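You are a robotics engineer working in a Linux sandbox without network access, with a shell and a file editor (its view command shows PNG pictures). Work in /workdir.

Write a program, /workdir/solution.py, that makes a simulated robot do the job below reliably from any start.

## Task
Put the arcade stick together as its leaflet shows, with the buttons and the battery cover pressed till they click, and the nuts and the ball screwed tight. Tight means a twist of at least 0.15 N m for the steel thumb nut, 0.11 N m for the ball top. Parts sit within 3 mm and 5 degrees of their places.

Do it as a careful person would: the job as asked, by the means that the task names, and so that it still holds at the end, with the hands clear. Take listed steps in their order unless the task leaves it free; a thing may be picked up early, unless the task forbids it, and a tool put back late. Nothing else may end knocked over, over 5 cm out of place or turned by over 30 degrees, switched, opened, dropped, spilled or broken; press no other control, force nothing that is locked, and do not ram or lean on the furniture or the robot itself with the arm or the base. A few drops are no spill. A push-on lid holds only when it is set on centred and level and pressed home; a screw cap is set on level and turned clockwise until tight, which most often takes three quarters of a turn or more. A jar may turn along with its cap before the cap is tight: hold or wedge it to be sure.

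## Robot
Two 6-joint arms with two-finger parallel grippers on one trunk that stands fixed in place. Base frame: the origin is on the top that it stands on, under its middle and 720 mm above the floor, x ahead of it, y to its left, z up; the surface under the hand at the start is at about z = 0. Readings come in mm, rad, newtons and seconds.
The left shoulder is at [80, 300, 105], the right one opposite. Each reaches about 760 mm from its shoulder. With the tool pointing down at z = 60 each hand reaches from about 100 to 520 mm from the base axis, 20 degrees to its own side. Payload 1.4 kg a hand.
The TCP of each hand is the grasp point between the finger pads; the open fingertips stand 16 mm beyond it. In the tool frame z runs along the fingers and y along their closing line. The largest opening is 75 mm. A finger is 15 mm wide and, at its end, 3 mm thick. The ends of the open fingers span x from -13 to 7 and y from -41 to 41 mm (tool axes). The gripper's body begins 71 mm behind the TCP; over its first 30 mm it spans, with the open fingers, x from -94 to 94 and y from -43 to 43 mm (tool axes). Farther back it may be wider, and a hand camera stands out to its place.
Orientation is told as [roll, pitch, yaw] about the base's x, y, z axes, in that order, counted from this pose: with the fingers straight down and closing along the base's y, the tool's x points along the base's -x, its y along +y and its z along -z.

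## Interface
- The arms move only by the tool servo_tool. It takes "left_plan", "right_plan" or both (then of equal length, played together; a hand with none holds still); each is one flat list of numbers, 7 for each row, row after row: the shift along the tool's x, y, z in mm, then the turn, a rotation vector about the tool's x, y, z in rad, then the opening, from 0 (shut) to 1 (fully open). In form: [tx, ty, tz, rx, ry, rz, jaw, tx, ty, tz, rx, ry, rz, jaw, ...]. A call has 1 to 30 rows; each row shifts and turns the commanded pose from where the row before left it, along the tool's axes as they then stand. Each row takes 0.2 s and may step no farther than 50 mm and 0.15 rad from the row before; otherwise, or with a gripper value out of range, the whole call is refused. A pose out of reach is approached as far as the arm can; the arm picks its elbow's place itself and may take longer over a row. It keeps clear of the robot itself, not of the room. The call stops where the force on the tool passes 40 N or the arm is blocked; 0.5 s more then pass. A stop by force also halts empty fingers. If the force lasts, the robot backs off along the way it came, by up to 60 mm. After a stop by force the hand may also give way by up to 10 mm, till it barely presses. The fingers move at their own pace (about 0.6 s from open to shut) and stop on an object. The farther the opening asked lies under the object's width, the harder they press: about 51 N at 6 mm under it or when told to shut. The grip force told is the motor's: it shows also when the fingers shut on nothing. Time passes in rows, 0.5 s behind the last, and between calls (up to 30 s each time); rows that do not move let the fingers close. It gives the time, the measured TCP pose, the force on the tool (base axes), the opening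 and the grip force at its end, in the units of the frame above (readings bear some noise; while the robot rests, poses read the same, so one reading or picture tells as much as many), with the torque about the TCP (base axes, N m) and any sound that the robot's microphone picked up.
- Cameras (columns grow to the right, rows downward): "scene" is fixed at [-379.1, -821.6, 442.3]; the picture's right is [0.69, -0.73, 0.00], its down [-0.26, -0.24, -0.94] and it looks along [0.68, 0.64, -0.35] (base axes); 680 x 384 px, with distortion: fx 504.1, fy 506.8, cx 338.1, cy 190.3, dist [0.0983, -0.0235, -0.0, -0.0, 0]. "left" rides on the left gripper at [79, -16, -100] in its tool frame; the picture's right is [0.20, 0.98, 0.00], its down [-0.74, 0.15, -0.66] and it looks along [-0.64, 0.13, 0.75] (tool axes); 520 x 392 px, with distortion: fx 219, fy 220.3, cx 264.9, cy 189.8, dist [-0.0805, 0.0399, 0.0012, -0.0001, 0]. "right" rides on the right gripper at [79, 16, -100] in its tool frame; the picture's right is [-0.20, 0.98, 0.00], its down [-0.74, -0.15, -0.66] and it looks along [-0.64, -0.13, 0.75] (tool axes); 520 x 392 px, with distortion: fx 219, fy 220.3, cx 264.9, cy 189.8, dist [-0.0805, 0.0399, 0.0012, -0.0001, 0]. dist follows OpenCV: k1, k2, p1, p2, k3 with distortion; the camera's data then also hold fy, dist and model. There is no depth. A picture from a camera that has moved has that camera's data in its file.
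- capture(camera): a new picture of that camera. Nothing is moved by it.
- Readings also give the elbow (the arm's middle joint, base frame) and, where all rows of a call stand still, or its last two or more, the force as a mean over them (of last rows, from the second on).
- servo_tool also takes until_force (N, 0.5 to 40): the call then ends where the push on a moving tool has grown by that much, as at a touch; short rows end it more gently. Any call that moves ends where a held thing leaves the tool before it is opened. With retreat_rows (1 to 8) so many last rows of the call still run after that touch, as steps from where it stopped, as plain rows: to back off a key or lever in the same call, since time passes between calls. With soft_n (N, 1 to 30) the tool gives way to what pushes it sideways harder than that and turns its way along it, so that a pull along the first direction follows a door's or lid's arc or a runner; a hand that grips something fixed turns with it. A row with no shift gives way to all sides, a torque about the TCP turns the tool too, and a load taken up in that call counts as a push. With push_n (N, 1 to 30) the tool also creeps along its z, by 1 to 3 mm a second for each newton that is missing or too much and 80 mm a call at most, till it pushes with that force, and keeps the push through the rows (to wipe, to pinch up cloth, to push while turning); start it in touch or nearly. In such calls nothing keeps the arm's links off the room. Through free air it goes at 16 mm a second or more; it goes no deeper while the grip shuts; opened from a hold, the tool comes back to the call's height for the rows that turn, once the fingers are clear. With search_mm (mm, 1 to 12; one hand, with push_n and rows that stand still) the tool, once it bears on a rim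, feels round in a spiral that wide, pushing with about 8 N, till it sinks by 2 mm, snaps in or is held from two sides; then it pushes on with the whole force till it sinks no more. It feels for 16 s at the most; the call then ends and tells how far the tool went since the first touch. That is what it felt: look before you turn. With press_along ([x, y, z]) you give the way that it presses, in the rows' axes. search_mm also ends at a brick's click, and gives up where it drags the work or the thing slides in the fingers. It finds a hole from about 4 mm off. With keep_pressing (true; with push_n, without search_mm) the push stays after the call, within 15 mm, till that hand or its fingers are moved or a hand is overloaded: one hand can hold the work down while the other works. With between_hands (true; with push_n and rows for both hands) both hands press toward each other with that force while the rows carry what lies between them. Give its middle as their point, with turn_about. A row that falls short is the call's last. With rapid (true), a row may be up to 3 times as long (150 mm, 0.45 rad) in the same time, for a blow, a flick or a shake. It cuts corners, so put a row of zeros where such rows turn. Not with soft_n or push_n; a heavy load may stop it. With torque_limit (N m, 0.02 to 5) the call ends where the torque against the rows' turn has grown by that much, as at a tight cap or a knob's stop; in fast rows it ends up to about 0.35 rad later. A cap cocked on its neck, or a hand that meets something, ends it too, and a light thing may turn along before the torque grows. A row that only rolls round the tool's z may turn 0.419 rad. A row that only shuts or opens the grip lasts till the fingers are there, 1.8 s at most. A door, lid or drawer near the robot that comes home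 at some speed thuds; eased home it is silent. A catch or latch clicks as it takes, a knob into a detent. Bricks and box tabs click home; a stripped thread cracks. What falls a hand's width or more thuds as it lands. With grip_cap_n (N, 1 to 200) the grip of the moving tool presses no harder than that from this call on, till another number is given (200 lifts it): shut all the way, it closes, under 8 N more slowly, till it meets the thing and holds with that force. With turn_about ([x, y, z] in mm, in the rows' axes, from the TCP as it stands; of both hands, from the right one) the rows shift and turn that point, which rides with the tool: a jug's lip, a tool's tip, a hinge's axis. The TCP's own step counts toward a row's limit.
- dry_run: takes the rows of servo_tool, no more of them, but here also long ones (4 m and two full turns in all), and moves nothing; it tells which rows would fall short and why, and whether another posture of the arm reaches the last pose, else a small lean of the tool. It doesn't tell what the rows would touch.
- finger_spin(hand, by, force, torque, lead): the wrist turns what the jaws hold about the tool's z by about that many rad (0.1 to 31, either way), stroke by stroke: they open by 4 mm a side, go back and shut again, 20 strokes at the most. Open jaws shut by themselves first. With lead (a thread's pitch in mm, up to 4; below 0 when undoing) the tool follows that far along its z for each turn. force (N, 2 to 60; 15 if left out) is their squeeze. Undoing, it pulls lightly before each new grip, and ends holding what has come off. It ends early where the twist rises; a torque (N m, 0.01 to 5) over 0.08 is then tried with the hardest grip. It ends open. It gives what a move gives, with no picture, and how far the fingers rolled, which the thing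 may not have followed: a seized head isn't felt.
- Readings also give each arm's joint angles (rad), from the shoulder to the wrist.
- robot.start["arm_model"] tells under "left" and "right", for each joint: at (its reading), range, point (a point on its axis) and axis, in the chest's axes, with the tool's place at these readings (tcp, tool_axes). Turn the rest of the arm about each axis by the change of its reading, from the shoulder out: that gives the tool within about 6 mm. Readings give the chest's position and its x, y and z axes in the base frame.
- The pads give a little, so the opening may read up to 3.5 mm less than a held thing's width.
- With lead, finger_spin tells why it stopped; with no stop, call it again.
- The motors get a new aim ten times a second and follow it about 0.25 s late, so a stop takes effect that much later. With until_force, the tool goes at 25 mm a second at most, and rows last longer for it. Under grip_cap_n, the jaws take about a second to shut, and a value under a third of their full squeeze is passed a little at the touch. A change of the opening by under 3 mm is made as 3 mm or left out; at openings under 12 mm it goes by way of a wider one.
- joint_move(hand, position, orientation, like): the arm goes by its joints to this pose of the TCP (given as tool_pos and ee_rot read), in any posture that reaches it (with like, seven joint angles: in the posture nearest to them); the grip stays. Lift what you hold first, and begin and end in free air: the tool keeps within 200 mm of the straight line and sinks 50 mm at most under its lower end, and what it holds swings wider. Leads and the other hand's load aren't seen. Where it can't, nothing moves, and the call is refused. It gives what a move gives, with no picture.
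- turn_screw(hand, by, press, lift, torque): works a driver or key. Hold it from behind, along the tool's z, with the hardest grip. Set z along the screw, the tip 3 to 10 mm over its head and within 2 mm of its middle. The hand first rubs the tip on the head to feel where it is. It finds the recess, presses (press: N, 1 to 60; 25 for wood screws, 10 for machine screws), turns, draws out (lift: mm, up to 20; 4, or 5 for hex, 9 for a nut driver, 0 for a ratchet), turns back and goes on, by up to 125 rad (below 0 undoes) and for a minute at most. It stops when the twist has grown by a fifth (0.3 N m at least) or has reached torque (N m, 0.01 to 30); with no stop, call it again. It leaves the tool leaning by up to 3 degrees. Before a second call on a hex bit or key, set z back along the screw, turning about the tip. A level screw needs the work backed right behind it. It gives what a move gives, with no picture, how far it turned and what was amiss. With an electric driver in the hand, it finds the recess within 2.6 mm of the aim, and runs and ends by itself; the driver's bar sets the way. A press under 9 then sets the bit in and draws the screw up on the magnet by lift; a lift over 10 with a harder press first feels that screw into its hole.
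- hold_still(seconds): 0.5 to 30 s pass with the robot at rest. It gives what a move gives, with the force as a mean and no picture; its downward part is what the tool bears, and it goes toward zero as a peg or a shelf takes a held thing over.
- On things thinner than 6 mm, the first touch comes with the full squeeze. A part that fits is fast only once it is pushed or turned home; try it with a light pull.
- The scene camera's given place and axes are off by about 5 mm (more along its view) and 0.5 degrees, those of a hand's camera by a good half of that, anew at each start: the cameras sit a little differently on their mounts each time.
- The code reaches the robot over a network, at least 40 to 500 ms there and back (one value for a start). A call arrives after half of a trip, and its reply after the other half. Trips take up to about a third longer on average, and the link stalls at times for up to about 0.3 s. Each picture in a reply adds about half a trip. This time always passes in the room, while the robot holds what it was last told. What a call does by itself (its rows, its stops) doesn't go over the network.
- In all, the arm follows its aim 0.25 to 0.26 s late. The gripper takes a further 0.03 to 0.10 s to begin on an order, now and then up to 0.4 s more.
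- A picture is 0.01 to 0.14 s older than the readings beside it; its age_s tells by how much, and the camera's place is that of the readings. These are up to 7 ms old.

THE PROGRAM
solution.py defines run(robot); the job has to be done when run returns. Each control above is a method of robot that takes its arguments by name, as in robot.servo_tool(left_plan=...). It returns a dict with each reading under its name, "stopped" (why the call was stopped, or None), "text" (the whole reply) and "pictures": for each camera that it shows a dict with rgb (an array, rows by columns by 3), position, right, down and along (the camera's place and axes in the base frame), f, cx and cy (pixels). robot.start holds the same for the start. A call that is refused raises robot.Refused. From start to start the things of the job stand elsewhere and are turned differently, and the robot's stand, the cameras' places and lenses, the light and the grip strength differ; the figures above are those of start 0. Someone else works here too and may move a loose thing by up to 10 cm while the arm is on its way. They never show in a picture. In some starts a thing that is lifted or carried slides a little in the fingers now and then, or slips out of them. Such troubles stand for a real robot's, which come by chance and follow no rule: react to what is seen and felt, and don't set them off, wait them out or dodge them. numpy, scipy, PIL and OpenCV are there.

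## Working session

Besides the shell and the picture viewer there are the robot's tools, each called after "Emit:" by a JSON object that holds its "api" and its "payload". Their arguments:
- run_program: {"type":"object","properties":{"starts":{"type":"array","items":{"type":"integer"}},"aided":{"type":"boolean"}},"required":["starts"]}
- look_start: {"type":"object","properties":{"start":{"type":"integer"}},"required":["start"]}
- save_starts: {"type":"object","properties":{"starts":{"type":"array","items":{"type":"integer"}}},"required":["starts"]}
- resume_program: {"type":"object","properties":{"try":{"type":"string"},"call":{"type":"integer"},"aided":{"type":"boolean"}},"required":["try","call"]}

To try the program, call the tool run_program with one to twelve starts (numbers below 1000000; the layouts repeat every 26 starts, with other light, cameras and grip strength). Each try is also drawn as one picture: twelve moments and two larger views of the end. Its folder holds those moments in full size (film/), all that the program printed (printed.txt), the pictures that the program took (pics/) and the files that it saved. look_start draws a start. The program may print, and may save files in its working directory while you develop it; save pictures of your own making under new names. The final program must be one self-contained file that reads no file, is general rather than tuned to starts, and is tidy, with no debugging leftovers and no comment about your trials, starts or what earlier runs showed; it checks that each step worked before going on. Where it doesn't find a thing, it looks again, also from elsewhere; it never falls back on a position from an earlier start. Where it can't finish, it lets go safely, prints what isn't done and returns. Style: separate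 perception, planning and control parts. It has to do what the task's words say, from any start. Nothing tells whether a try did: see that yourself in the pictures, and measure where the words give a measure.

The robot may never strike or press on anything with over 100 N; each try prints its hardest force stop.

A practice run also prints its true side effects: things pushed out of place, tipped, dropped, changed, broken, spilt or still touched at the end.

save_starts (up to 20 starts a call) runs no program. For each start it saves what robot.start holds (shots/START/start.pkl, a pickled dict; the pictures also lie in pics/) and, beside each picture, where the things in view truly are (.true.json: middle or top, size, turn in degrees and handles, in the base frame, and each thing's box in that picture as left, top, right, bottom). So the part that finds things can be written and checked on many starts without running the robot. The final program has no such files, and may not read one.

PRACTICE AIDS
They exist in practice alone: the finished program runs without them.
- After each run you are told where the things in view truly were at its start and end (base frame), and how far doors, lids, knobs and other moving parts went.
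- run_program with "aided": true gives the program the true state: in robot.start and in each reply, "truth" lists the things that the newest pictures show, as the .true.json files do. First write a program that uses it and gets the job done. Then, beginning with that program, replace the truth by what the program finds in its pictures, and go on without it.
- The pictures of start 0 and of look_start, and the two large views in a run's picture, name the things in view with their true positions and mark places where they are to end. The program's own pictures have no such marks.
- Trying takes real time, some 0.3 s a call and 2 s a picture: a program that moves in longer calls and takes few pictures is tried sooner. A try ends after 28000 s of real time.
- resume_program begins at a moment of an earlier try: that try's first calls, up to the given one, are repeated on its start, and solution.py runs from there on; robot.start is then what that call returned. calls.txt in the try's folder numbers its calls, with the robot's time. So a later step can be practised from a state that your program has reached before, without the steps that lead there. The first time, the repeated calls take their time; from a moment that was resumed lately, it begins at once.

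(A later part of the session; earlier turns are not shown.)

```bash
cd /workdir; cat src/34_finder.py src/35_fallen.py src/36_scene.py
```

```text
CELL = 3.0
CELLS = np.stack(np.meshgrid(np.arange(0, 700, CELL), np.arange(-680, 260, CELL), indexing="ij"), -1)
TABLE_SIDES = (-600, 170)   # the y of the table's edge, and of the end of the arm's share of it


@dataclass(eq=False)
class Thing:
    """A part and its pose: in the world, in the case's frame if mounted, in the tool's if held."""
    kind: Kind
    pose: np.ndarray
    score: float = 1.0

    @property
    def stands(self):
        return tilt_of(self.pose) < 15 * DEG

    def upright_on(self, floor=0.0):
        """The pose in which it would stand on a floor, straight under its middle."""
        return upright(*carry(self.pose, [0, 0, self.kind.height / 2])[:2], floor, yaw_of(self.pose))

    def turned_over(self):
        return Thing(self.kind, self.pose @ shift(z=self.kind.height) @ turn(0, np.pi))

    def solids(self, frame=np.eye(4)):
        return [(piece, frame @ self.pose) for piece in self.kind.solids]

    def covers(self, other):
        """Whether the middle of another thing lies within this one, or nearly."""
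        x, y, _ = carry(inverse(self.pose), other.pose[:3, 3])
        return (np.abs([x, y]) < np.abs(self.kind.face.points[:, :2]).max(0) + 8).all()


class View:
    """A picture with the camera's place in the world and the solids known to be in its way."""

    def __init__(self, picture, camera, solids):
        self.picture, self.camera, self.back = picture, camera, inverse(camera)
        self.blockers = [(piece, self.back @ pose, 1.2) for piece, pose in solids]
        self._plane = None, None, None

    def behind(self, solids):
        """The same view with more solids in its way."""
        view = View(self.picture, self.camera, solids)
        view.blockers += self.blockers
        return view

    def sight(self, points):
        """The pixels of world points, and how well each is seen (0 if not at all)."""
        seen = carry(self.back, points)
        pixels, distance = self.picture.pixels(seen), np.linalg.norm(seen, axis=1)
        clear = self.picture.shows(pixels, 2) & (seen[:, 2] > 0.45 * distance) & (distance < 520)
        clear[clear] = ~self.picture.hidden(seen[clear], self.blockers)
        return pixels, clear * (200 / np.maximum(distance, 150)) ** 3

    def from_above(self, paint, height):
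        """Where a paint shows on a level plane, cell by cell, and how well each cell is seen."""
        if height != self._plane[0]:
            pixels, weight = self.sight(np.c_[CELLS.reshape(-1, 2), np.full(CELLS.size // 2, height)])
            self._plane = height, np.float32(pixels).reshape(CELLS.shape), np.float32(weight).reshape(CELLS.shape[:2])
        _, pixels, weight = self._plane
        return self.picture.sample(self.picture.painted(paint), pixels) / np.float32(255), weight

    def fit(self, pieces, pose, covariance, reach, keep=None):
        """Fits an outline; both poses are in the world."""
        blockers = [blocker for blocker in self.blockers if blocker[0] not in pieces]
        fit = self.picture.fit(pieces, self.back @ pose, covariance, blockers, reach, keep)
        fit.pose = self.camera @ fit.pose
        return fit

    def fit_standing(self, kind, pose, covariance, reach):
        """Fits a part that stands on the table; the foot of a grey one melts into its shadow, and is left out."""
        return self.fit(kind.pieces, pose, covariance, reach, lambda rim: (rim[:, 2] > 1) | (kind.paint != "grey"))


def face_stencils(face, yaw):
    """The cells inside a face and those in a band round it."""
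    steps = np.arange(-np.ceil(face.radius / CELL) - 4, np.ceil(face.radius / CELL) + 5) * CELL
    cells = np.stack(np.meshgrid(steps, steps, indexing="ij"), -1) @ turn(2, yaw)[:2, :2]
    sides = ConvexHull(face.points[:, :2]).equations
    outside = (cells @ sides[:, :2].T + sides[:, 2]).max(-1)
    return (outside < -1).astype(np.float32), ((outside > 4) & (outside < 11)).astype(np.float32)


def paint_share(views, paint, height):
    """The share of the views that show a paint in each cell, and whether the cell is seen."""
    layers = [view.from_above(paint, height) for view in views]
    total = sum(weight for _, weight in layers)
    seen = np.minimum(total / 0.1, 1)
    return seen * sum(shown * weight for shown, weight in layers) / (total + 1e-6), seen


def likely_places(kind, views):
    """Places where the kind's paint fills its face, with table and not that paint round it; best first."""
    share, seen = paint_share(views, kind.paint, kind.face.centre[2])
    wood, _ = paint_share(views, "wood", kind.face.centre[2])

    def means(stencil, *layers):
        total = cv2.filter2D(seen, -1, stencil) + 0.1 * stencil.sum()
        return [cv2.filter2D(layer, -1, stencil) / total for layer in layers]

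    def likeness(inside, band):
        (filled,), (spilled, table) = means(inside, share), means(band, share, wood)
        return filled * (1 - spilled) * (0.6 + 0.4 * table)
    yaws = np.arange(0, kind.period, 12 * DEG) if kind.period else np.zeros(1)
    scores = np.array([likeness(*face_stencils(kind.face, yaw)) for yaw in yaws])
    best = scores.max(0)
    peaks = np.argwhere((best == cv2.dilate(best, np.ones((9, 9)))) & (best > 0.2))
    return sorted((Thing(kind, upright(*CELLS[i, j], 0, yaws[scores[:, i, j].argmax()]), best[i, j]) for i, j in peaks),
                  key=lambda thing: -thing.score)


def new_patches(kind, views, earlier, floor):
    """Patches of the kind's paint on a level floor that the earlier views do not show."""
    (share, _), (before, _) = (paint_share(some, kind.paint, floor + 10) for some in (views, earlier))
    share = np.maximum(share - cv2.dilate(before, np.ones((3, 3))), 0)
    glow = cv2.GaussianBlur(share, (0, 0), 9 / CELL) - cv2.GaussianBlur(share, (0, 0), 36 / CELL)
    peaks = np.argwhere((glow == cv2.dilate(glow, np.ones((15, 15)))) & (glow > 0.04))
    return [Thing(kind, shift(*CELLS[i, j], floor), glow[i, j]) for i, j in peaks]


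def upright_spread(kind, mm, degrees, height=0.5):
    """Covariance of a part that stands upright, its place known so well."""
    return spread([mm, mm, height], [0.1, 0.1, degrees if kind.period else 0.01])


def examine(thing, views, least=0.01, share=0.0):
    """Fits a thing that stands on the table to its best views and scores it.

    Gives None if no view shows it at least that well, and such a share of it."""
    kind, pose = thing.kind, thing.pose
    probes = np.vstack([kind.face.points[::max(1, len(kind.face.points) // 8)], [0, 0, kind.height]])
    sights = [view.sight(carry(pose, probes))[1] for view in views]
    shown = np.mean(np.array(sights) > 0, 1)
    merits = np.mean(sights, 1) * shown ** 2 * (shown >= share)
    best = [i for i in np.argsort(-merits)[:4] if merits[i] > max(0.15 * merits.max(), least)]
    if not best:
        return None
    for mm, degrees, reach in ((4.0, 6.0, 7.0), (1.0, 1.5, 2.0)):
        fits = [views[i].fit_standing(kind, pose, upright_spread(kind, mm, degrees), reach) for i in best]
        weights = [merits[i] * fit.support ** 4 + 1e-9 for i, fit in zip(best, fits)]
        step = np.average([step_of(inverse(pose) @ fit.pose) for fit in fits], 0, weights)
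        pose = pose @ upright(*step[:2], 0, step[5])
    return Thing(kind, pose, np.average([fit.support for fit in fits], weights=[fit.seen + 1e-9 for fit in fits]))


def ring_pattern(view):
    """The case's rough pose from its coloured rings, with the rings' middles in its frame and in the world."""
    layers = {colour: view.from_above(colour, CASE_TOP + 2) for colour in RINGS}
    glows = {colour: np.sqrt(cv2.GaussianBlur(shown * (weight > 0), (0, 0), 12 / CELL))
             for colour, (shown, weight) in layers.items()}
    best = 0.0, np.eye(4)
    for yaw in np.arange(0, 360, 4) * DEG:
        score = sum(np.roll(glows[colour], -np.round(turn(2, yaw)[:2, :2] @ at / CELL).astype(int), (0, 1))
                    for colour, at in RINGS.items())
        if score.max() > best[0]:
            best = score.max(), upright(*CELLS.reshape(-1, 2)[score.argmax()], CASE_TOP, yaw)
    known, found = [], []
    for colour, (shown, weight) in layers.items():
        distance = np.linalg.norm(CELLS - carry(best[1], [*RINGS[colour], 0])[:2], axis=-1)
        ring = shown * (distance < 32)
        if (weight[distance < 22] > 0).all() and ring.sum() * CELL ** 2 > 300:
            known.append([*RINGS[colour], 0])
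            found.append([*np.average(CELLS.reshape(-1, 2), 0, ring.ravel()), CASE_TOP + 2])
    return best[1], np.array(known, float), np.array(found)


class Sighting:
    """Finds the pose of a part that may lie any way up, from several views of it."""
    SHIFTS = np.array([(x, y, 0.0) for x, y in product(range(-28, 29, 2), repeat=2) if np.hypot(x, y) < 29])
    VIEW_NOISE = spread(0.5, 0.5)

    def __init__(self, kind, views):
        self.kind, self.views = kind, views
        self.skin = np.vstack([piece.skin for piece in kind.solids])
        self.dark = np.concatenate([np.full(len(piece.skin), piece.dark) for piece in kind.solids])
        self.paints = [cv2.merge([cv2.GaussianBlur(view.picture.painted(paint) / np.float32(255), (0, 0), 1.5)
                                  for paint in (kind.paint, "black")]) for view in views]

    def _lying(self, place):
        """The part every way up, with its lowest point on the floor of a place."""
        for tilt, spin in product(np.arange(0, 181, 15) * DEG, (0, np.pi / 2) if self.kind.period else (0,)):
            count = 24 if self.kind.period else int(1.5 + 23 * np.sin(tilt))
            pose = self.kind.resting(turn(1, tilt) @ turn(2, spin))
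            yield from place @ turn(2, np.arange(count) * 2 * np.pi / count) @ pose

    def _likeness(self, pose, shifts):
        """How well paints and edges speak for a pose, at each of some shifts."""
        def shifted(points):
            return view.picture.pixels(carry(view.back @ pose, points) + (shifts @ view.camera[:3, :3])[:, None])
        total = np.zeros(len(shifts))
        for view, paints in zip(self.views, self.paints):
            eye = carry(inverse(pose), view.camera[:3, 3])
            turned_away = np.any([piece.hides(eye, self.skin, -0.15) for piece in self.kind.solids], 0)
            shown = np.flatnonzero(~turned_away & (view.sight(carry(pose, self.skin))[1] > 0))
            rim, _, normals = view.picture.outline(self.kind.pieces, view.back @ pose, view.blockers)
            if len(shown) and len(rim):
                some, few = shown[::1 + len(shown) // 40], slice(None, None, 1 + len(rim) // 40)
                own, black = cv2.split(view.picture.sample(paints, shifted(self.skin[some])))
                paint = np.where(self.dark[some], black, own).mean(1)
                edges = view.picture.edge_strength(shifted(rim[few]), normals[few])
                in_sight = view.sight(carry(pose, [0, 0, self.kind.height / 2]) + shifts)[1] > 0
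                total += in_sight * (len(shown) * (paint - 0.5) + len(rim) * (edges - 0.3))
        return total

    def _refined(self, pose):
        """The part laid on the edges of all views, and the weight of what speaks for it; upright counts more."""
        to_foot = adjoint(shift(z=self.kind.height / 2))
        covariance = to_foot @ spread(1.5, 5.0) @ to_foot.T
        for view in self.views * 2:
            covariance = covariance + self.VIEW_NOISE
            fit = view.fit(self.kind.pieces, pose, covariance, 3.0)
            pose, covariance = fit.pose, np.linalg.inv(np.linalg.inv(covariance) + fit.information)
        fits = [view.fit(self.kind.pieces, pose, 2 * self.VIEW_NOISE, 2.0) for view in self.views]
        seen = sum(fit.seen for fit in fits)
        thing = Thing(self.kind, pose, sum(fit.seen * fit.support for fit in fits) / (seen + 5))
        weight = seen * (thing.score - 0.6) + 0.3 * self._likeness(pose, np.zeros((1, 3)))[0]
        return weight * (1.25 if thing.stands else 1.0), thing

    def near(self, place):
        """The part as it most likely lies near a place."""
        scored = sorted(((self._likeness(pose, self.SHIFTS), pose) for pose in self._lying(place)),
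                        key=lambda pair: -pair[0].max())
        guesses = [shift(*self.SHIFTS[scores.argmax()]) @ pose for scores, pose in scored]
        standing = next(pose for pose in guesses if tilt_of(pose) < DEG)
        return max(map(self._refined, guesses[:20] + [standing]), key=lambda pair: pair[0])[1]


class Scene:
    """What the hand's camera has shown of the case, the parts and the rest of the table."""
    FAIR_FIT, GOOD_FIT, SURE_FIT = 0.62, 0.73, 0.9
    CASE_SHIFT = spread([1.5, 1.5, 0.01], [0.01, 0.01, 0.5])

    def __init__(self, calibration):
        self.calibration = calibration
        self.loose, self.mounted = [], []
        self.clutter, self.bare, self.first_views = np.zeros((0, 3)), [], []

    def fixtures(self, case):
        """The solids that stand on the case, with their poses in the world."""
        return [(stud, case) for stud in CASE_STUDS] + [solid for thing in self.mounted for solid in thing.solids(case)]

    def standing(self, but=None):
        """The solids of the case, of what is on it and of the loose parts, with their poses in the world."""
        case = self.calibration.case()
        loose = [solid for thing in self.loose if thing is not but for solid in thing.solids()]
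        return [(CASE_BODY, case)] + self.fixtures(case) + loose

    def view(self, shot, solids=None):
        """A shot's view, hidden by the hand and the given solids, or else by the case with what is on it."""
        if solids is None:
            solids = [(CASE_BODY, self.calibration.case())] + self.fixtures(self.calibration.case())
        tool = self.calibration.tool(shot.stance.joints, shot.stance.drive)
        hand = [(piece, tool @ pose) for piece, pose in hand_pieces(shot.stance.width)]
        held = shot.held.solids(tool) if shot.held else []
        return View(shot.picture, tool @ self.calibration.seat(), [*hand, *held, *solids])

    # ------------------------------------------------------------------ the hand and the case

    def see_fingers(self, shot):
        """Learns the camera's seat on the hand from the outline of the empty fingers."""
        def clear(points):
            x, y, z = points.T
            apart_from_other = (shot.stance.width > 10) | (np.abs(y) > 1.2 + 0.12 * np.maximum(0, -z - 5)) & (x > 0)
            return (np.abs(z - FINGER_SECTIONS[1][0]) > 0.2) & (z > -50) & (x > -32) & apart_from_other
        calibration = self.calibration
        covariance = calibration.covariance[calibration.SEAT, calibration.SEAT] + calibration.TOOL_NOISE
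        fit = shot.picture.fit(finger(-1, shot.stance.width) + finger(1, shot.stance.width),
                               inverse(calibration.seat()), covariance, (), 6.0, clear)
        if fit.support > 0.5:
            calibration.add_finger_view(fit)

    def _fit_case(self, shot, seen, covariance, reach):
        """Fits the case's marks, from and to a pose in the camera's frame."""
        view = self.view(shot, ())
        blockers = view.blockers + [(piece, pose, 1.0) for piece, pose in self.fixtures(seen)]
        return shot.picture.fit(CASE_MARKS, seen, covariance, blockers, reach)

    def _case_by_rings(self, shot):
        """Fits the case with no regard to where it last stood; None if too few rings show."""
        view = self.view(shot, ())
        rough, known, found = ring_pattern(view)
        if len(known) < 3:
            return None
        pixels, guess = shot.picture.pixels(carry(view.back, found)), view.back @ rough
        covariance = self.calibration.view_noise(shot.stance, rough) + spread([20, 20, 0.01], [0.01, 0.01, 10])
        prior = np.linalg.cholesky(np.linalg.inv(covariance)).T

        def misfit(step):
            return np.r_[(shot.picture.pixels(carry(guess @ nudge(step), known)) - pixels).ravel(), prior @ step]
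        seen = guess @ nudge(least_squares(misfit, np.zeros(6), loss="soft_l1", x_scale="jac").x)
        for reach in (8.0, 3.0):
            fit = self._fit_case(shot, seen, covariance, reach)
            seen = fit.pose
        return fit if fit.seen > 100 and fit.support > 0.6 else None

    def see_case(self, shot):
        """Learns from the case in a picture; gives its pose as seen from there, or None if it is not seen."""
        calibration, fit = self.calibration, None
        if calibration.knows_case:
            expected, covariance = calibration.case_in_view(shot.stance)
            fit = self._fit_case(shot, expected, covariance + self.CASE_SHIFT, 8.0)
            if fit.seen < 40:
                return None
        if fit is None or fit.support < 0.6:
            fit = self._case_by_rings(shot)
            if fit is None:
                return None
        if calibration.knows_case:
            moved = step_of(inverse(expected) @ fit.pose)[[0, 1, 5]]
            leeway = 3 * np.sqrt(np.diag(covariance))[[0, 1, 5]] + [1.5, 1.5, 0.6 * DEG]
        if not calibration.knows_case or (np.abs(moved) > leeway).any():
            calibration.add_case_place(calibration.camera(shot.stance) @ fit.pose)
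        calibration.add_view(shot.stance, fit)
        return calibration.camera(shot.stance) @ fit.pose

    # ------------------------------------------------------------------ loose parts

    def known(self, kind):
        return [thing for thing in self.loose if thing.kind is kind]

    def among_others(self, thing, views):
        """The views, hidden also by the loose parts round a thing."""
        others = [solid for other in self.loose if other is not thing and apart(other.pose, thing.pose) < 120
                  for solid in other.solids()]
        return [view.behind(others) for view in views]

    def vacant(self, place):
        """Whether a part may lie at a place: on the arm's share of the table, and not within anything known."""
        spot = place.pose[:2, 3]
        in_clutter = np.linalg.norm(self.clutter[:, :2] - spot, axis=1).min(initial=np.inf) < 8
        return (TABLE_SIDES[0] < spot[1] < TABLE_SIDES[1] and np.linalg.norm(spot - ARM_FOOT[:2]) < 600
                and (np.abs(spot - ARM_FOOT[:2]) > FOOT_PLATE).any() and not in_clutter
                and not any(thing.covers(place) for thing in self.loose))

    def candidates(self, kind, views):
        """What shows whole and might be a part of a kind that stands on the table; the likeliest first."""
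        places = filter(self.vacant, likely_places(kind, views))
        return filter(None, (examine(place, self.among_others(place, views), share=0.85) for place in places))

    def take_stock(self, shots, kinds):
        """Checks the known parts that show, and looks for the missing ones; of look-alikes the best fit wins."""
        views = [self.view(shot) for shot in shots]
        for thing in list(self.loose):
            again = examine(thing, self.among_others(thing, views), 0.2)
            if again and again.score > self.FAIR_FIT:
                thing.pose = again.pose
            elif again and again.score < 0.5:
                self.loose.remove(thing)
        missing = Counter(kinds) - Counter(thing.kind for thing in self.loose)
        found = [thing for kind, count in missing.items() for thing in islice(self.candidates(kind, views), count + 4)]
        for thing in sorted(found, key=lambda thing: -thing.score):
            if thing.score > self.GOOD_FIT and missing[thing.kind] and self.vacant(thing):
                missing[thing.kind] -= 1
                self.loose.append(thing)

    def dismiss(self, thing):
        """Forgets a part that the fingers did not find, and takes nothing that shows there for one again."""
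        self.loose.remove(thing)
        self.clutter = np.vstack([self.clutter, thing.pose[:3, 3]])

    def map_clutter(self, shots):
        """Notes bare patches of the table, and takes what hides a wide one for a slope that rises away from the arm."""
        self.first_views = [self.view(shot, self.standing()) for shot in shots]
        layers = [view.from_above("wood", 0.0) for view in self.first_views]
        seen = sum(weight for _, weight in layers) > 0
        bare = np.any([shown * weight > 0.04 for shown, weight in layers], 0)
        roomy = cv2.blur(bare.astype(np.float32), (21, 21)) > 0.97
        self.bare = [at for at in CELLS[::8, ::8][roomy[::8, ::8]] if at[1] > TABLE_SIDES[0] + 50]
        own_foot = (np.abs(CELLS - ARM_FOOT[:2]) < FOOT_PLATE + 35).all(-1)
        covered = cv2.morphologyEx((seen & ~bare & ~own_foot).astype(np.uint8), cv2.MORPH_CLOSE, np.ones((3, 3)))
        covered = cv2.morphologyEx(covered, cv2.MORPH_OPEN, np.ones((15, 15)))
        height = np.zeros(covered.shape)
        for i in range(1, len(height)):
            height[i] = covered[i] * (height[i - 1] + 2.1 * CELL)
        cells, height = CELLS[::2, ::4].reshape(-1, 2), height[::2, ::4].ravel()
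        self.clutter = np.vstack([np.c_[cells, np.full(len(cells), z)][height >= z] for z in np.arange(5, 260, 15.0)])

    # ------------------------------------------------------------------ a part that has fallen

    def traces(self, kind, shots, lost_at):
        """Places on the table and on the case where such a part may have come to lie; the likeliest first."""
        views, to_case = [self.view(shot, self.standing()) for shot in shots], inverse(self.calibration.case())
        found = [patch for floor in (0.0, CASE_TOP) for patch in new_patches(kind, views, self.first_views, floor)
                 if (np.abs((to_case @ patch.pose)[:2, 3]) < CASE_HALF).all() == (floor > 0)
                 and self.vacant(patch) and patch.pose[0, 3] > ARM_FOOT[0] + FOOT_PLATE[0]]
        found.sort(key=lambda patch: np.hypot(apart(patch.pose, lost_at), 100) / patch.score)
        return [patch.pose for patch in found]

    def see_fallen(self, kind, shots, place):
        """The part as it lies near a place, or None if it is not there."""
        views = [self.view(shot, self.standing()) for shot in shots]
        thing = Sighting(kind, views).near(place)
        if thing.stands:
            thing = examine(Thing(kind, thing.upright_on(place[2, 3])), views)
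        return thing if thing and thing.score > self.GOOD_FIT else None

    # ------------------------------------------------------------------ the part in the hand

    def see_grasped(self, shot, thing):
        """The part in the tool's frame, from a picture in which it is gripped and still stands on the table."""
        fit = self.view(shot).fit_standing(thing.kind, thing.pose, upright_spread(thing.kind, 2.0, 2.0, 0.2), 4.0)
        tool = self.calibration.tool(shot.stance.joints, shot.stance.drive)
        return Thing(thing.kind, inverse(tool) @ fit.pose, fit.support)

    def see_held(self, shot):
        """The held part again. It may have sunk in the fingers or, less likely, have swung in them."""
        held, tool = shot.held, self.calibration.tool(shot.stance.joints, shot.stance.drive)
        view, to_part = self.view(shot, ()), adjoint(inverse(held.pose))

        def fitted(covariance, reach, doubt):
            pose = tool @ held.pose
            for window in (reach, 2.0):
                fit = view.fit(held.kind.pieces, pose, covariance, window)
                pose = fit.pose
            return Thing(held.kind, inverse(tool) @ pose, fit.support - doubt)
        best = max(fitted(spread([0.1, 0.1, 1.0], 0.1), 2.5, 0.0), fitted(spread([0.1, 0.1, 5.0], 0.1), 12.0, 0.1),
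                   fitted(to_part @ spread([2.0, 0.3, 4.0], [0.5, 5.0, 0.5]) @ to_part.T, 16.0, 0.2),
                   key=lambda thing: thing.score)
        return best if best.score > 0.68 and np.linalg.norm((best.pose - held.pose)[:3, 3]) > 1.0 else held

    def see_mounted(self, shot, case, thing, mm):
        """A part on the case, fitted to a picture that shows the case at the given pose."""
        view = self.view(shot, [(CASE_BODY, case @ shift(z=-1.0))] + self.fixtures(case))
        fit = view.fit(thing.kind.pieces, case @ thing.pose, upright_spread(thing.kind, mm, mm, 0.1), 3.0)
        return Thing(thing.kind, inverse(case) @ fit.pose, fit.support)
```

```bash
cd /workdir; cat src/40_planner.py src/50_arm.py
```

```text
# ======================================================================== planning

TRAVEL_HEIGHT = 148.0
MOST_LEAN = 40 * DEG
DRAG = 70.0
RELOCATION = 20.0   # the cost of setting a part down elsewhere for a better grip
STRAIGHT_ELBOW = np.arctan2(FOREARM[1], FOREARM[0])
NEAR_FOOT, NEAR_TRUNK = 235.0, 62 * DEG     # the reach under which, and the bearing from which, the arm is cramped
ARM_BASE = np.vstack([*(block(*FOOT_PLATE, (0, z), ARM_FOOT[:2]).lid for z in (30, 60)),
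                      *(lathe([(48, z)], ARM_FOOT[:2], sides=24).points for z in range(70, 165, 15))])

# The sweep over the table: bearing from the arm's foot (degrees), distance, and the hand's roll (degrees).
SWEEP = ((-28, 170, -62), (-15, 300, -55), (-22, 330, 10), (-30, 230, 25), (10, 200, 0),
         (12, 325, 0), (40, 345, -20), (45, 320, 40), (58, 240, -35), (56, 225, 40))
# Views of the case: x and y from its middle, height, the hand's yaw and lean (degrees), and the opening.
CASE_VIEWS = ((-20, 90, 150, -40, 0, 75), (-50, -40, 165, 20, 0, 75), (-10, -110, 160, 70, 0, 0),
              (50, -10, 120, 100, 0, 40), (10, 0, 125, 0, 0, 0), (-30, -10, 130, 0, 25, 75),
              (-20, 10, 110, 20, 15, 0), (50, -10, 120, -70, 0, 75))


def bearing(tool):
    return np.arctan2(tool[1, 3] - ARM_FOOT[1], tool[0, 3] - ARM_FOOT[0])


def reach(tool):
    return apart(tool, shift(*ARM_FOOT))


def outward(tool, by):
    return shift(by * np.cos(bearing(tool)), by * np.sin(bearing(tool))) @ tool


def hand_pose(point, yaw, lean=0.0):
    """The tool at a point with the fingers down, leaned about their closing line toward the camera."""
    return upright(*point, yaw) @ turn(1, -lean) @ FINGERS_DOWN


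def pinch_pose(point, depth, yaw, lean):
    """The tool with its pads on a point. However it leans, its fingertips end so far under that."""
    beyond = (depth - FINGER_SECTIONS[0][1] * abs(np.sin(lean))) / np.cos(lean)
    return hand_pose(point, yaw, lean) @ shift(z=beyond - FINGER_TIP)


def grasp_pose(kind, yaw, lean=0.0):
    """The tool in a standing part's frame."""
    return pinch_pose((0, 0, kind.grip_height), kind.grip_depth, yaw, lean)


def poised(held):
    """The tool with its part resting at the origin, as nearly upright as the hand can lean."""
    grasp, lean = inverse(held.pose), np.arctan2(held.pose[0, 2], -held.pose[2, 2])
    excess = lean - np.clip(lean, -MOST_LEAN, MOST_LEAN)
    return held.kind.resting(nudge(np.r_[0, 0, 0, -excess * grasp[:3, 1]])) @ grasp


def leaned_over(tool):
    """The tool leaned as far the other way about the fingers' closing line."""
    return tool @ turn(1, 2 * np.arctan2(-tool[2, 0], -tool[2, 2]))


def shortfall(value, wanted, scale):
    return (max(0.0, wanted - value) / scale) ** 2


class Planner:
    """Chooses poses of the tool that the arm reaches with ease and that keep the hand off other things."""

    def __init__(self, scene, arm):
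        self.scene, self.calibration, self.arm = scene, scene.calibration, arm

    # ------------------------------------------------------------------ judging a pose

    def strain(self, tool):
        """Grows toward the joints' limits and a straight elbow; infinite out of reach."""
        joints = self.calibration.joints(tool)
        room, bend = joint_room(joints), joints[2] - STRAIGHT_ELBOW
        return np.inf if room < 0.04 or bend < 0.25 else shortfall(room, 0.2, 0.1) + shortfall(bend, 0.9, 0.2)

    def obstacles(self, near, but=None):
        """Points on all that stands round a place."""
        points = np.vstack([self.scene.clutter, *(carry(pose, piece.lid) for piece, pose in self.scene.standing(but))])
        return points[np.linalg.norm(points[:, :2] - near[:2, 3], axis=1) < 240]

    @staticmethod
    def clearance(tool, opening, obstacles):
        """How near the hand comes to anything that stands higher than its fingertips."""
        points = obstacles[obstacles[:, 2] > carry(tool, [0, 0, FINGER_TIP])[2] - 1]
        pieces = hand_pieces(opening) + [(CAMERA_MOUNT, np.eye(4)), (WRIST, np.eye(4))]
        return min(piece.distance(carry(inverse(tool @ pose), points)).min(initial=np.inf) for piece, pose in pieces)

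    def foot_room(self, tool):
        """About how near the hand comes to its own arm's foot."""
        return self.clearance(tool, 50, ARM_BASE) if reach(tool) < NEAR_FOOT + 40 else np.inf

    def cost(self, tool, rise, opening, obstacles):
        """Of working at a pose, which the tool must reach straight down from so much higher."""
        strain = max(self.strain(tool), self.strain(shift(z=rise) @ tool))
        clearance = self.clearance(tool, opening, obstacles) if strain < np.inf else -np.inf
        room = self.foot_room(tool) if clearance > -3 else -np.inf
        if room < -10:
            return np.inf
        roll = wrap(yaw_of(tool @ FINGERS_DOWN) - bearing(tool))
        return strain + 0.2 * roll ** 2 + shortfall(clearance, 14, 3.5) + shortfall(room, 20, 12)

    def cheapest(self, options, opening=lambda tool: None, depth=0.0):
        """Of (cost, pose) pairs, the best pose that the robot lets the tool reach and press so far down from."""
        for cost, tool in sorted(options, key=lambda option: option[0]):
            if cost == np.inf:
                break
            if reach(tool) > NEAR_FOOT and bearing(tool) < NEAR_TRUNK:
                return tool
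            poses = self.route(self.arm.tool, tool) + [shift(z=-depth) @ outward(tool, -4)]
            joints = [self.calibration.joints(pose) for pose in poses]
            if min(map(joint_room, joints)) > 0 and self.arm.may_pass(joints, opening(tool)):
                return tool
        raise Trouble("the hand finds no way to a place")

    # ------------------------------------------------------------------ getting about

    def raised(self, tool, height):
        """The tool at another height, leaned back as far as the arm needs; near its foot it may stay lower."""
        frame, room = upright(*tool[:3, 3], bearing(tool)), min(10.0, self.foot_room(tool)) - 2
        for z in np.arange(height, min(tool[2, 3], height - 45), -10):
            poses = (shift(z=z - tool[2, 3]) @ frame @ turn(1, -lean) @ inverse(frame) @ tool
                     for lean in np.arange(0, 50, 2) * DEG)
            pose = next((pose for pose in poses if self.strain(pose) < np.inf), None)
            if pose is not None and self.foot_room(pose) > room:
                return pose
        return tool

    def way_out(self, tool, wide=True):
        """Straight up to a safe height and, if it is to be wide, well away from the arm's foot."""
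        heights = [*np.arange(tool[2, 3] + 20, TRAVEL_HEIGHT - 10, 30), max(TRAVEL_HEIGHT, tool[2, 3])]
        poses = [self.raised(tool, height) for height in heights]
        if wide and reach(tool) < NEAR_FOOT - 35:
            poses.append(self.raised(outward(poses[-1], NEAR_FOOT - 25 - reach(tool)), heights[-1]))
        return poses

    def route(self, start, goal):
        """Up, across and down."""
        wide = apart(start, goal) > 25 or abs(wrap(yaw_of(start @ FINGERS_DOWN) - yaw_of(goal @ FINGERS_DOWN))) > 0.4
        return self.way_out(start, wide) + self.way_out(goal, wide)[::-1] + [goal]

    def sweep(self):
        poses = [hand_pose((upright(*ARM_FOOT[:2], 0, swing * DEG) @ [distance, 0, 155, 1])[:3], (swing + roll) * DEG)
                 for swing, distance, roll in SWEEP]
        return [self.raised(pose, pose[2, 3]) for pose in poses]

    def case_views(self):
        middle = self.calibration.case()[:2, 3]
        return [(self.raised(hand_pose((*middle + (x, y), z), yaw * DEG, lean * DEG), z), opening)
                for x, y, z, yaw, lean, opening in CASE_VIEWS]

    def views_of(self, place):
        """Up to four poses from which the camera looks at a place from different sides."""
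        poses = [self.raised(upright(*place[:2, 3], TRAVEL_HEIGHT, bearing(place) + roll) @ shift(-30) @ FINGERS_DOWN,
                             TRAVEL_HEIGHT) for roll in np.arange(-105, 106, 35) * DEG]
        poses = [pose for pose in poses if self.cost(pose, 0, 0, self.obstacles(pose)) < 15]
        return poses[::1 + len(poses) // 6][:4]

    # ------------------------------------------------------------------ handling parts

    def _placings(self, step, held):
        case, kind = self.calibration.case(), step.kind
        obstacles = self.obstacles(case @ shift(*step.place))
        tools = [case @ upright(*step.place, step.seat, yaw) @ inverse(held)
                 for yaw in np.arange(0, 2 * np.pi - 0.01, kind.period or 15 * DEG)]
        return [(self.cost(tool, step.entry - step.seat + 12, kind.width(inverse(held)) + 10, obstacles), tool)
                for tool in tools]

    def placing_cost(self, step, held):
        return np.inf if step.kind.awkward(inverse(held)) else min(cost for cost, _ in self._placings(step, held))

    def placing(self, step, held):
        """The part's best yaw on the case; held is its pose in the tool's frame."""
        tool = self.cheapest(self._placings(step, held), depth=22.0 if step.clicks else 8.0)
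        return yaw_of(inverse(self.calibration.case()) @ tool @ held)

    def grasp(self, thing, step):
        """The best pose of the tool in a part's frame, for taking it up and for setting it in.

        If need be it is an awkward one that only does to move the part elsewhere."""
        @cache
        def afterwards(yaw, lean):
            return min(self.placing_cost(step, inverse(grasp_pose(kind, yaw, lean))), RELOCATION)
        kind, obstacles, options = thing.kind, self.obstacles(thing.pose, thing), []
        ends = (0, -1, 1) if len(kind.grip_widths) > 1 and reach(thing.pose) < NEAR_FOOT else (0,)
        for lean, yaw, end in product(np.arange(-32, 41, 8) * DEG, np.arange(0, 360, 15) * DEG, ends):
            grasp = grasp_pose(kind, yaw, lean)
            grasp = shift(*end * kind.leeway(grasp)) @ grasp if end else grasp
            skew, opening = kind.skew(grasp), kind.opening(grasp)
            if skew < 35 * DEG and opening > kind.width(grasp) + 7:
                cost = self.cost(thing.pose @ grasp, kind.rise + 10, opening, obstacles)
                if cost < np.inf:
                    cost += 10 * skew + (RELOCATION + 1 if end else afterwards(yaw if kind.period else 0.0, lean))
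                    options.append((cost + (lean / 0.3) ** 2 + 1.5 * (opening > 62), thing.pose @ grasp))
        back = inverse(thing.pose)
        return back @ self.cheapest(options, lambda tool: kind.opening(back @ tool))

    def waist_grasp(self, thing):
        """The tool's pose and opening to take a fallen part square to its sides, as nearly from its top as can be."""
        def opening(tool):
            return min(np.ptp(corners @ tool[:3, 1]) + 14, FULL_OPENING)
        kind, obstacles, options = thing.kind, self.obstacles(thing.pose), []
        corners, waist = carry(thing.pose, kind.corners), carry(thing.pose, [0, 0, kind.waist])
        depth = min(9.0, waist[2] - corners[:, 2].min() - 2.5)
        for yaw, lean in product(np.arange(0, 360, 5) * DEG, np.linspace(-MOST_LEAN, MOST_LEAN, 9)):
            tool = pinch_pose(waist, depth, yaw, lean)
            grasp = inverse(thing.pose) @ tool
            askew = max(abs(grasp[2, 1]), np.abs(grasp[:2, 1]).min() if len(kind.grip_widths) > 1 else 0.0)
            if askew < 0.25:
                off_top = tilt_of(grasp @ FINGERS_DOWN)
                options.append((self.cost(tool, 45, opening(tool), obstacles) + 40 * askew + off_top / (4 * DEG), tool))
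        tool = self.cheapest(options, opening)
        return tool, opening(tool)

    def drag(self, thing):
        """How shut fingertips, pressed on its top, slide a part into the open: the tool's first pose, and its shift."""
        obstacles = self.obstacles(thing.pose, thing)
        around = np.vstack([obstacles, ARM_BASE]) * [1, 1, 0] + [0, 0, 1]

        def merit(way):
            poses = [shift(*share * way) @ thing.pose for share in np.linspace(0, 1, 7)]
            rooms = [min(piece.distance(carry(inverse(pose), around)).min() for piece in thing.kind.solids)
                     for pose in poses]
            return 4 * min(*rooms, 8) + min(rooms[-1], 40) - abs(reach(poses[-1]) - 300) / 2
        way = max((DRAG * turn(2, angle)[:2, 0] for angle in np.arange(0, 360, 7.5) * DEG), key=merit)
        top = carry(thing.pose, [0, 0, thing.kind.height])
        tools = [hand_pose(top, yaw, lean) @ shift(z=-FINGER_TIP)
                 for yaw, lean in product(np.arange(0, 360, 10) * DEG, np.arange(-32, 41, 8) * DEG)]
        options = [(sum(self.cost(shift(*share * way) @ tool, 15, 0, obstacles) for share in (0, 0.5, 1))
                    + (tilt_of(tool @ FINGERS_DOWN) / 0.15) ** 2, tool) for tool in tools]
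        return self.cheapest(options, lambda _: 0, depth=10.0), way

    def parking(self, held):
        """The best pose of the tool for setting the held part down on a bare patch of the table.

        A part that cannot be stood up in one go needs room to be taken again from the other side."""
        def cost(tool):
            uses = [tool] if tilt_of(pose @ held.pose) < DEG else [tool, leaned_over(tool)]
            return sum(self.cost(use, 20, self.arm.width + 14, obstacles) for use in uses)
        here, pose, options = self.arm.tool, poised(held), []
        for spot in (shift(*at) for at in self.scene.bare):
            obstacles = self.obstacles(spot)
            room = np.linalg.norm(obstacles[:, :2] - spot[:2, 3], axis=1).min(initial=np.inf) - held.kind.radius
            if room > 8 and 200 < reach(spot) < 430 and abs(bearing(spot)) < NEAR_TRUNK:
                extra = shortfall(room, 35, 12) + apart(spot, here) / 150
                options += [(cost(tool) + extra, tool) for tool in spot @ turn(2, np.arange(0, 360, 45) * DEG) @ pose]
        return self.cheapest(options)

    def stroke(self, kind, seat):
        """The widest turn that the hand can make round a screwed part: its middle pose, and half its angle."""
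        obstacles, runs, pitch = self.obstacles(seat), [[]], 3.5 * DEG
        for roll in np.arange(126 * DEG, -127 * DEG, -pitch):
            tool = shift(*seat[:3, 3]) @ grasp_pose(kind, bearing(seat) + roll)
            if (self.strain(tool) < 1.5 and self.foot_room(tool) > 15
                    and self.clearance(tool, kind.width(tool) + 8, obstacles) > 4):
                runs[-1].append(tool)
            else:
                runs.append([])
        run = max(runs, key=len)
        if len(run) < 15:
            raise Trouble(f"there is no room to turn the {kind.name}")
        return run[len(run) // 2], (len(run) - 1) // 2 * pitch


# ========================================================================= control

class Arm:
    """Moves the right arm by its joints, and makes up for their friction and softness."""
    DEAD_BAND = np.array([5, 10, 10, 9, 8, 6]) * 1e-3
    STIFFNESS = np.array([80, 80, 80, 10, 10, 10]) * 1e3

    def __init__(self, robot, calibration):
        self.robot, self.calibration = robot, calibration
        self.clicks, self.gains = 0, white_balance(robot.start["pictures"]["right"])
        self._take(robot.start)
        self.aim, self.opening = self.joints.copy(), min(self.width, FULL_OPENING)
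        self.bias, self.dead_band = np.zeros(6), self.DEAD_BAND.copy()
        self.idle_force = 4.0   # what the force reads in free air

    def _take(self, reply):
        self.reply, self.rests = reply, False
        self.joints, self.width = read_joints(reply), reply["right_width"]
        self.force, self.twist = np.array(reply["right_contact_force"], float), reply["right_wrist_torque"][2]
        self._listen(reply)

    def _listen(self, reply):
        self.clicks += "snap" in reply["text"]
        return reply

    @property
    def stance(self):
        return Stance(self.joints, np.clip((self.aim - self.bias - self.joints) / self.dead_band, -1, 1), self.width)

    @property
    def tool(self):
        return self.calibration.tool(self.joints, self.stance.drive)

    def _plan(self, aims):
        poses = tool_at(np.vstack([self.aim, *aims]))
        rows = np.c_[step_of(inverse(poses[:-1]) @ poses[1:]), np.full(len(aims), self.opening / FULL_OPENING)]
        return rows.round(6).ravel().tolist()

    def send(self, aims, opening=None, **options):
        """Plays one row for each aim; tells why it was stopped, if it was."""
        self.opening = self.opening if opening is None else float(np.clip(opening, 0, FULL_OPENING))
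        for first in range(0, len(aims), 30):
            part = aims[first:first + 30]
            self._take(self.robot.servo_tool(right_plan=self._plan(part), **options))
            self.aim = part[-1]
            stopped = self.reply["stopped"] or ("out of reach" if "out of reach" in self.reply["text"] else None)
            if stopped:
                self.aim, self.bias = self.joints.copy(), np.zeros(6)
                return stopped
        return None

    def may_pass(self, waypoints, opening=None):
        """Asks the robot whether the arm keeps clear of itself; it judges by the opening as that stands."""
        if opening is not None and abs(opening - self.opening) > 3:
            self.grip(opening)
        aims = [self.aim]
        for goal in waypoints:
            aims += list(np.linspace(aims[-1], goal + self.bias, int(np.abs(goal - aims[-1]).max() / 0.6) + 2)[1:])
        return "fall short" not in self.robot.dry_run(right_plan=self._plan(aims[1:][-30:]))["text"]

    @staticmethod
    def _between(start, end, pace):
        """Rows along a straight line of the joints, no more than the pace apart."""
        poses = tool_at(np.linspace(start, end, 9))
        steps = step_of(inverse(poses[:-1]) @ poses[1:])
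        size = 8 * max(np.linalg.norm(steps[:, :3], axis=1).max() / pace,
                       np.linalg.norm(steps[:, 3:], axis=1).max() / 0.14)
        return list(np.linspace(start, end, int(size) + 2)[1:])

    def _wind_up(self, joints, push):
        """How far the aim must lie beyond the joints for the tool to push down with a force."""
        return -push * jacobian(lambda q: tool_at(q)[2, 3], joints) / self.STIFFNESS

    def move(self, waypoints, opening=None, pace=40.0, push=0.0, touching=False, **options):
        """Goes through joint readings, and at the last of them pushes down with a force."""
        wanted, aims = self.joints, [self.aim]
        for goal in waypoints:
            start, way = wanted, np.clip((goal - wanted) / 0.003, -1, 1)
            for wanted in self._between(start, goal, pace):
                aims += self._between(aims[-1], wanted + self.bias + way * self.dead_band, 45.0)
        if push:
            aims += self._between(aims[-1], aims[-1] + self._wind_up(wanted, push), 8.0)
        before = self.joints
        stopped = self.send(aims[1:], opening, **options)
        if stopped or touching or push:
            return stopped
        self.rest()
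        force, usual = np.linalg.norm(self.force), self.idle_force
        self.idle_force += 0.1 * (force - usual)
        if force > 8 + 2.5 * usual:
            return "something is in the way"
        lag, moved = self.aim - self.joints, (self.joints - before) * way > 0.003
        surprise = moved * (lag - way * self.dead_band - self.bias)
        self.dead_band = np.clip(self.dead_band + 0.08 * surprise * way, 0.002, 0.04)
        self.bias = np.clip(self.bias + 0.45 * surprise, lag - 1.2 * self.dead_band, lag + 1.2 * self.dead_band)
        return None

    def rest(self):
        """Waits till the arm has stopped swaying."""
        for _ in range(6):
            if not self.rests:
                before = self.joints
                self._take(self.robot.hold_still(seconds=0.5))
                self.rests = np.abs(self.joints - before).max() < 0.002

    def relax(self):
        """Takes the load off whatever the tool bears on."""
        self.move([self.joints], touching=True)

    def grip(self, opening, **options):
        return self.send([self.aim], opening, **options)

    def capture(self):
        self.rest()
        return Picture(self._listen(self.robot.capture(camera="right"))["pictures"]["right"], self.gains)
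```

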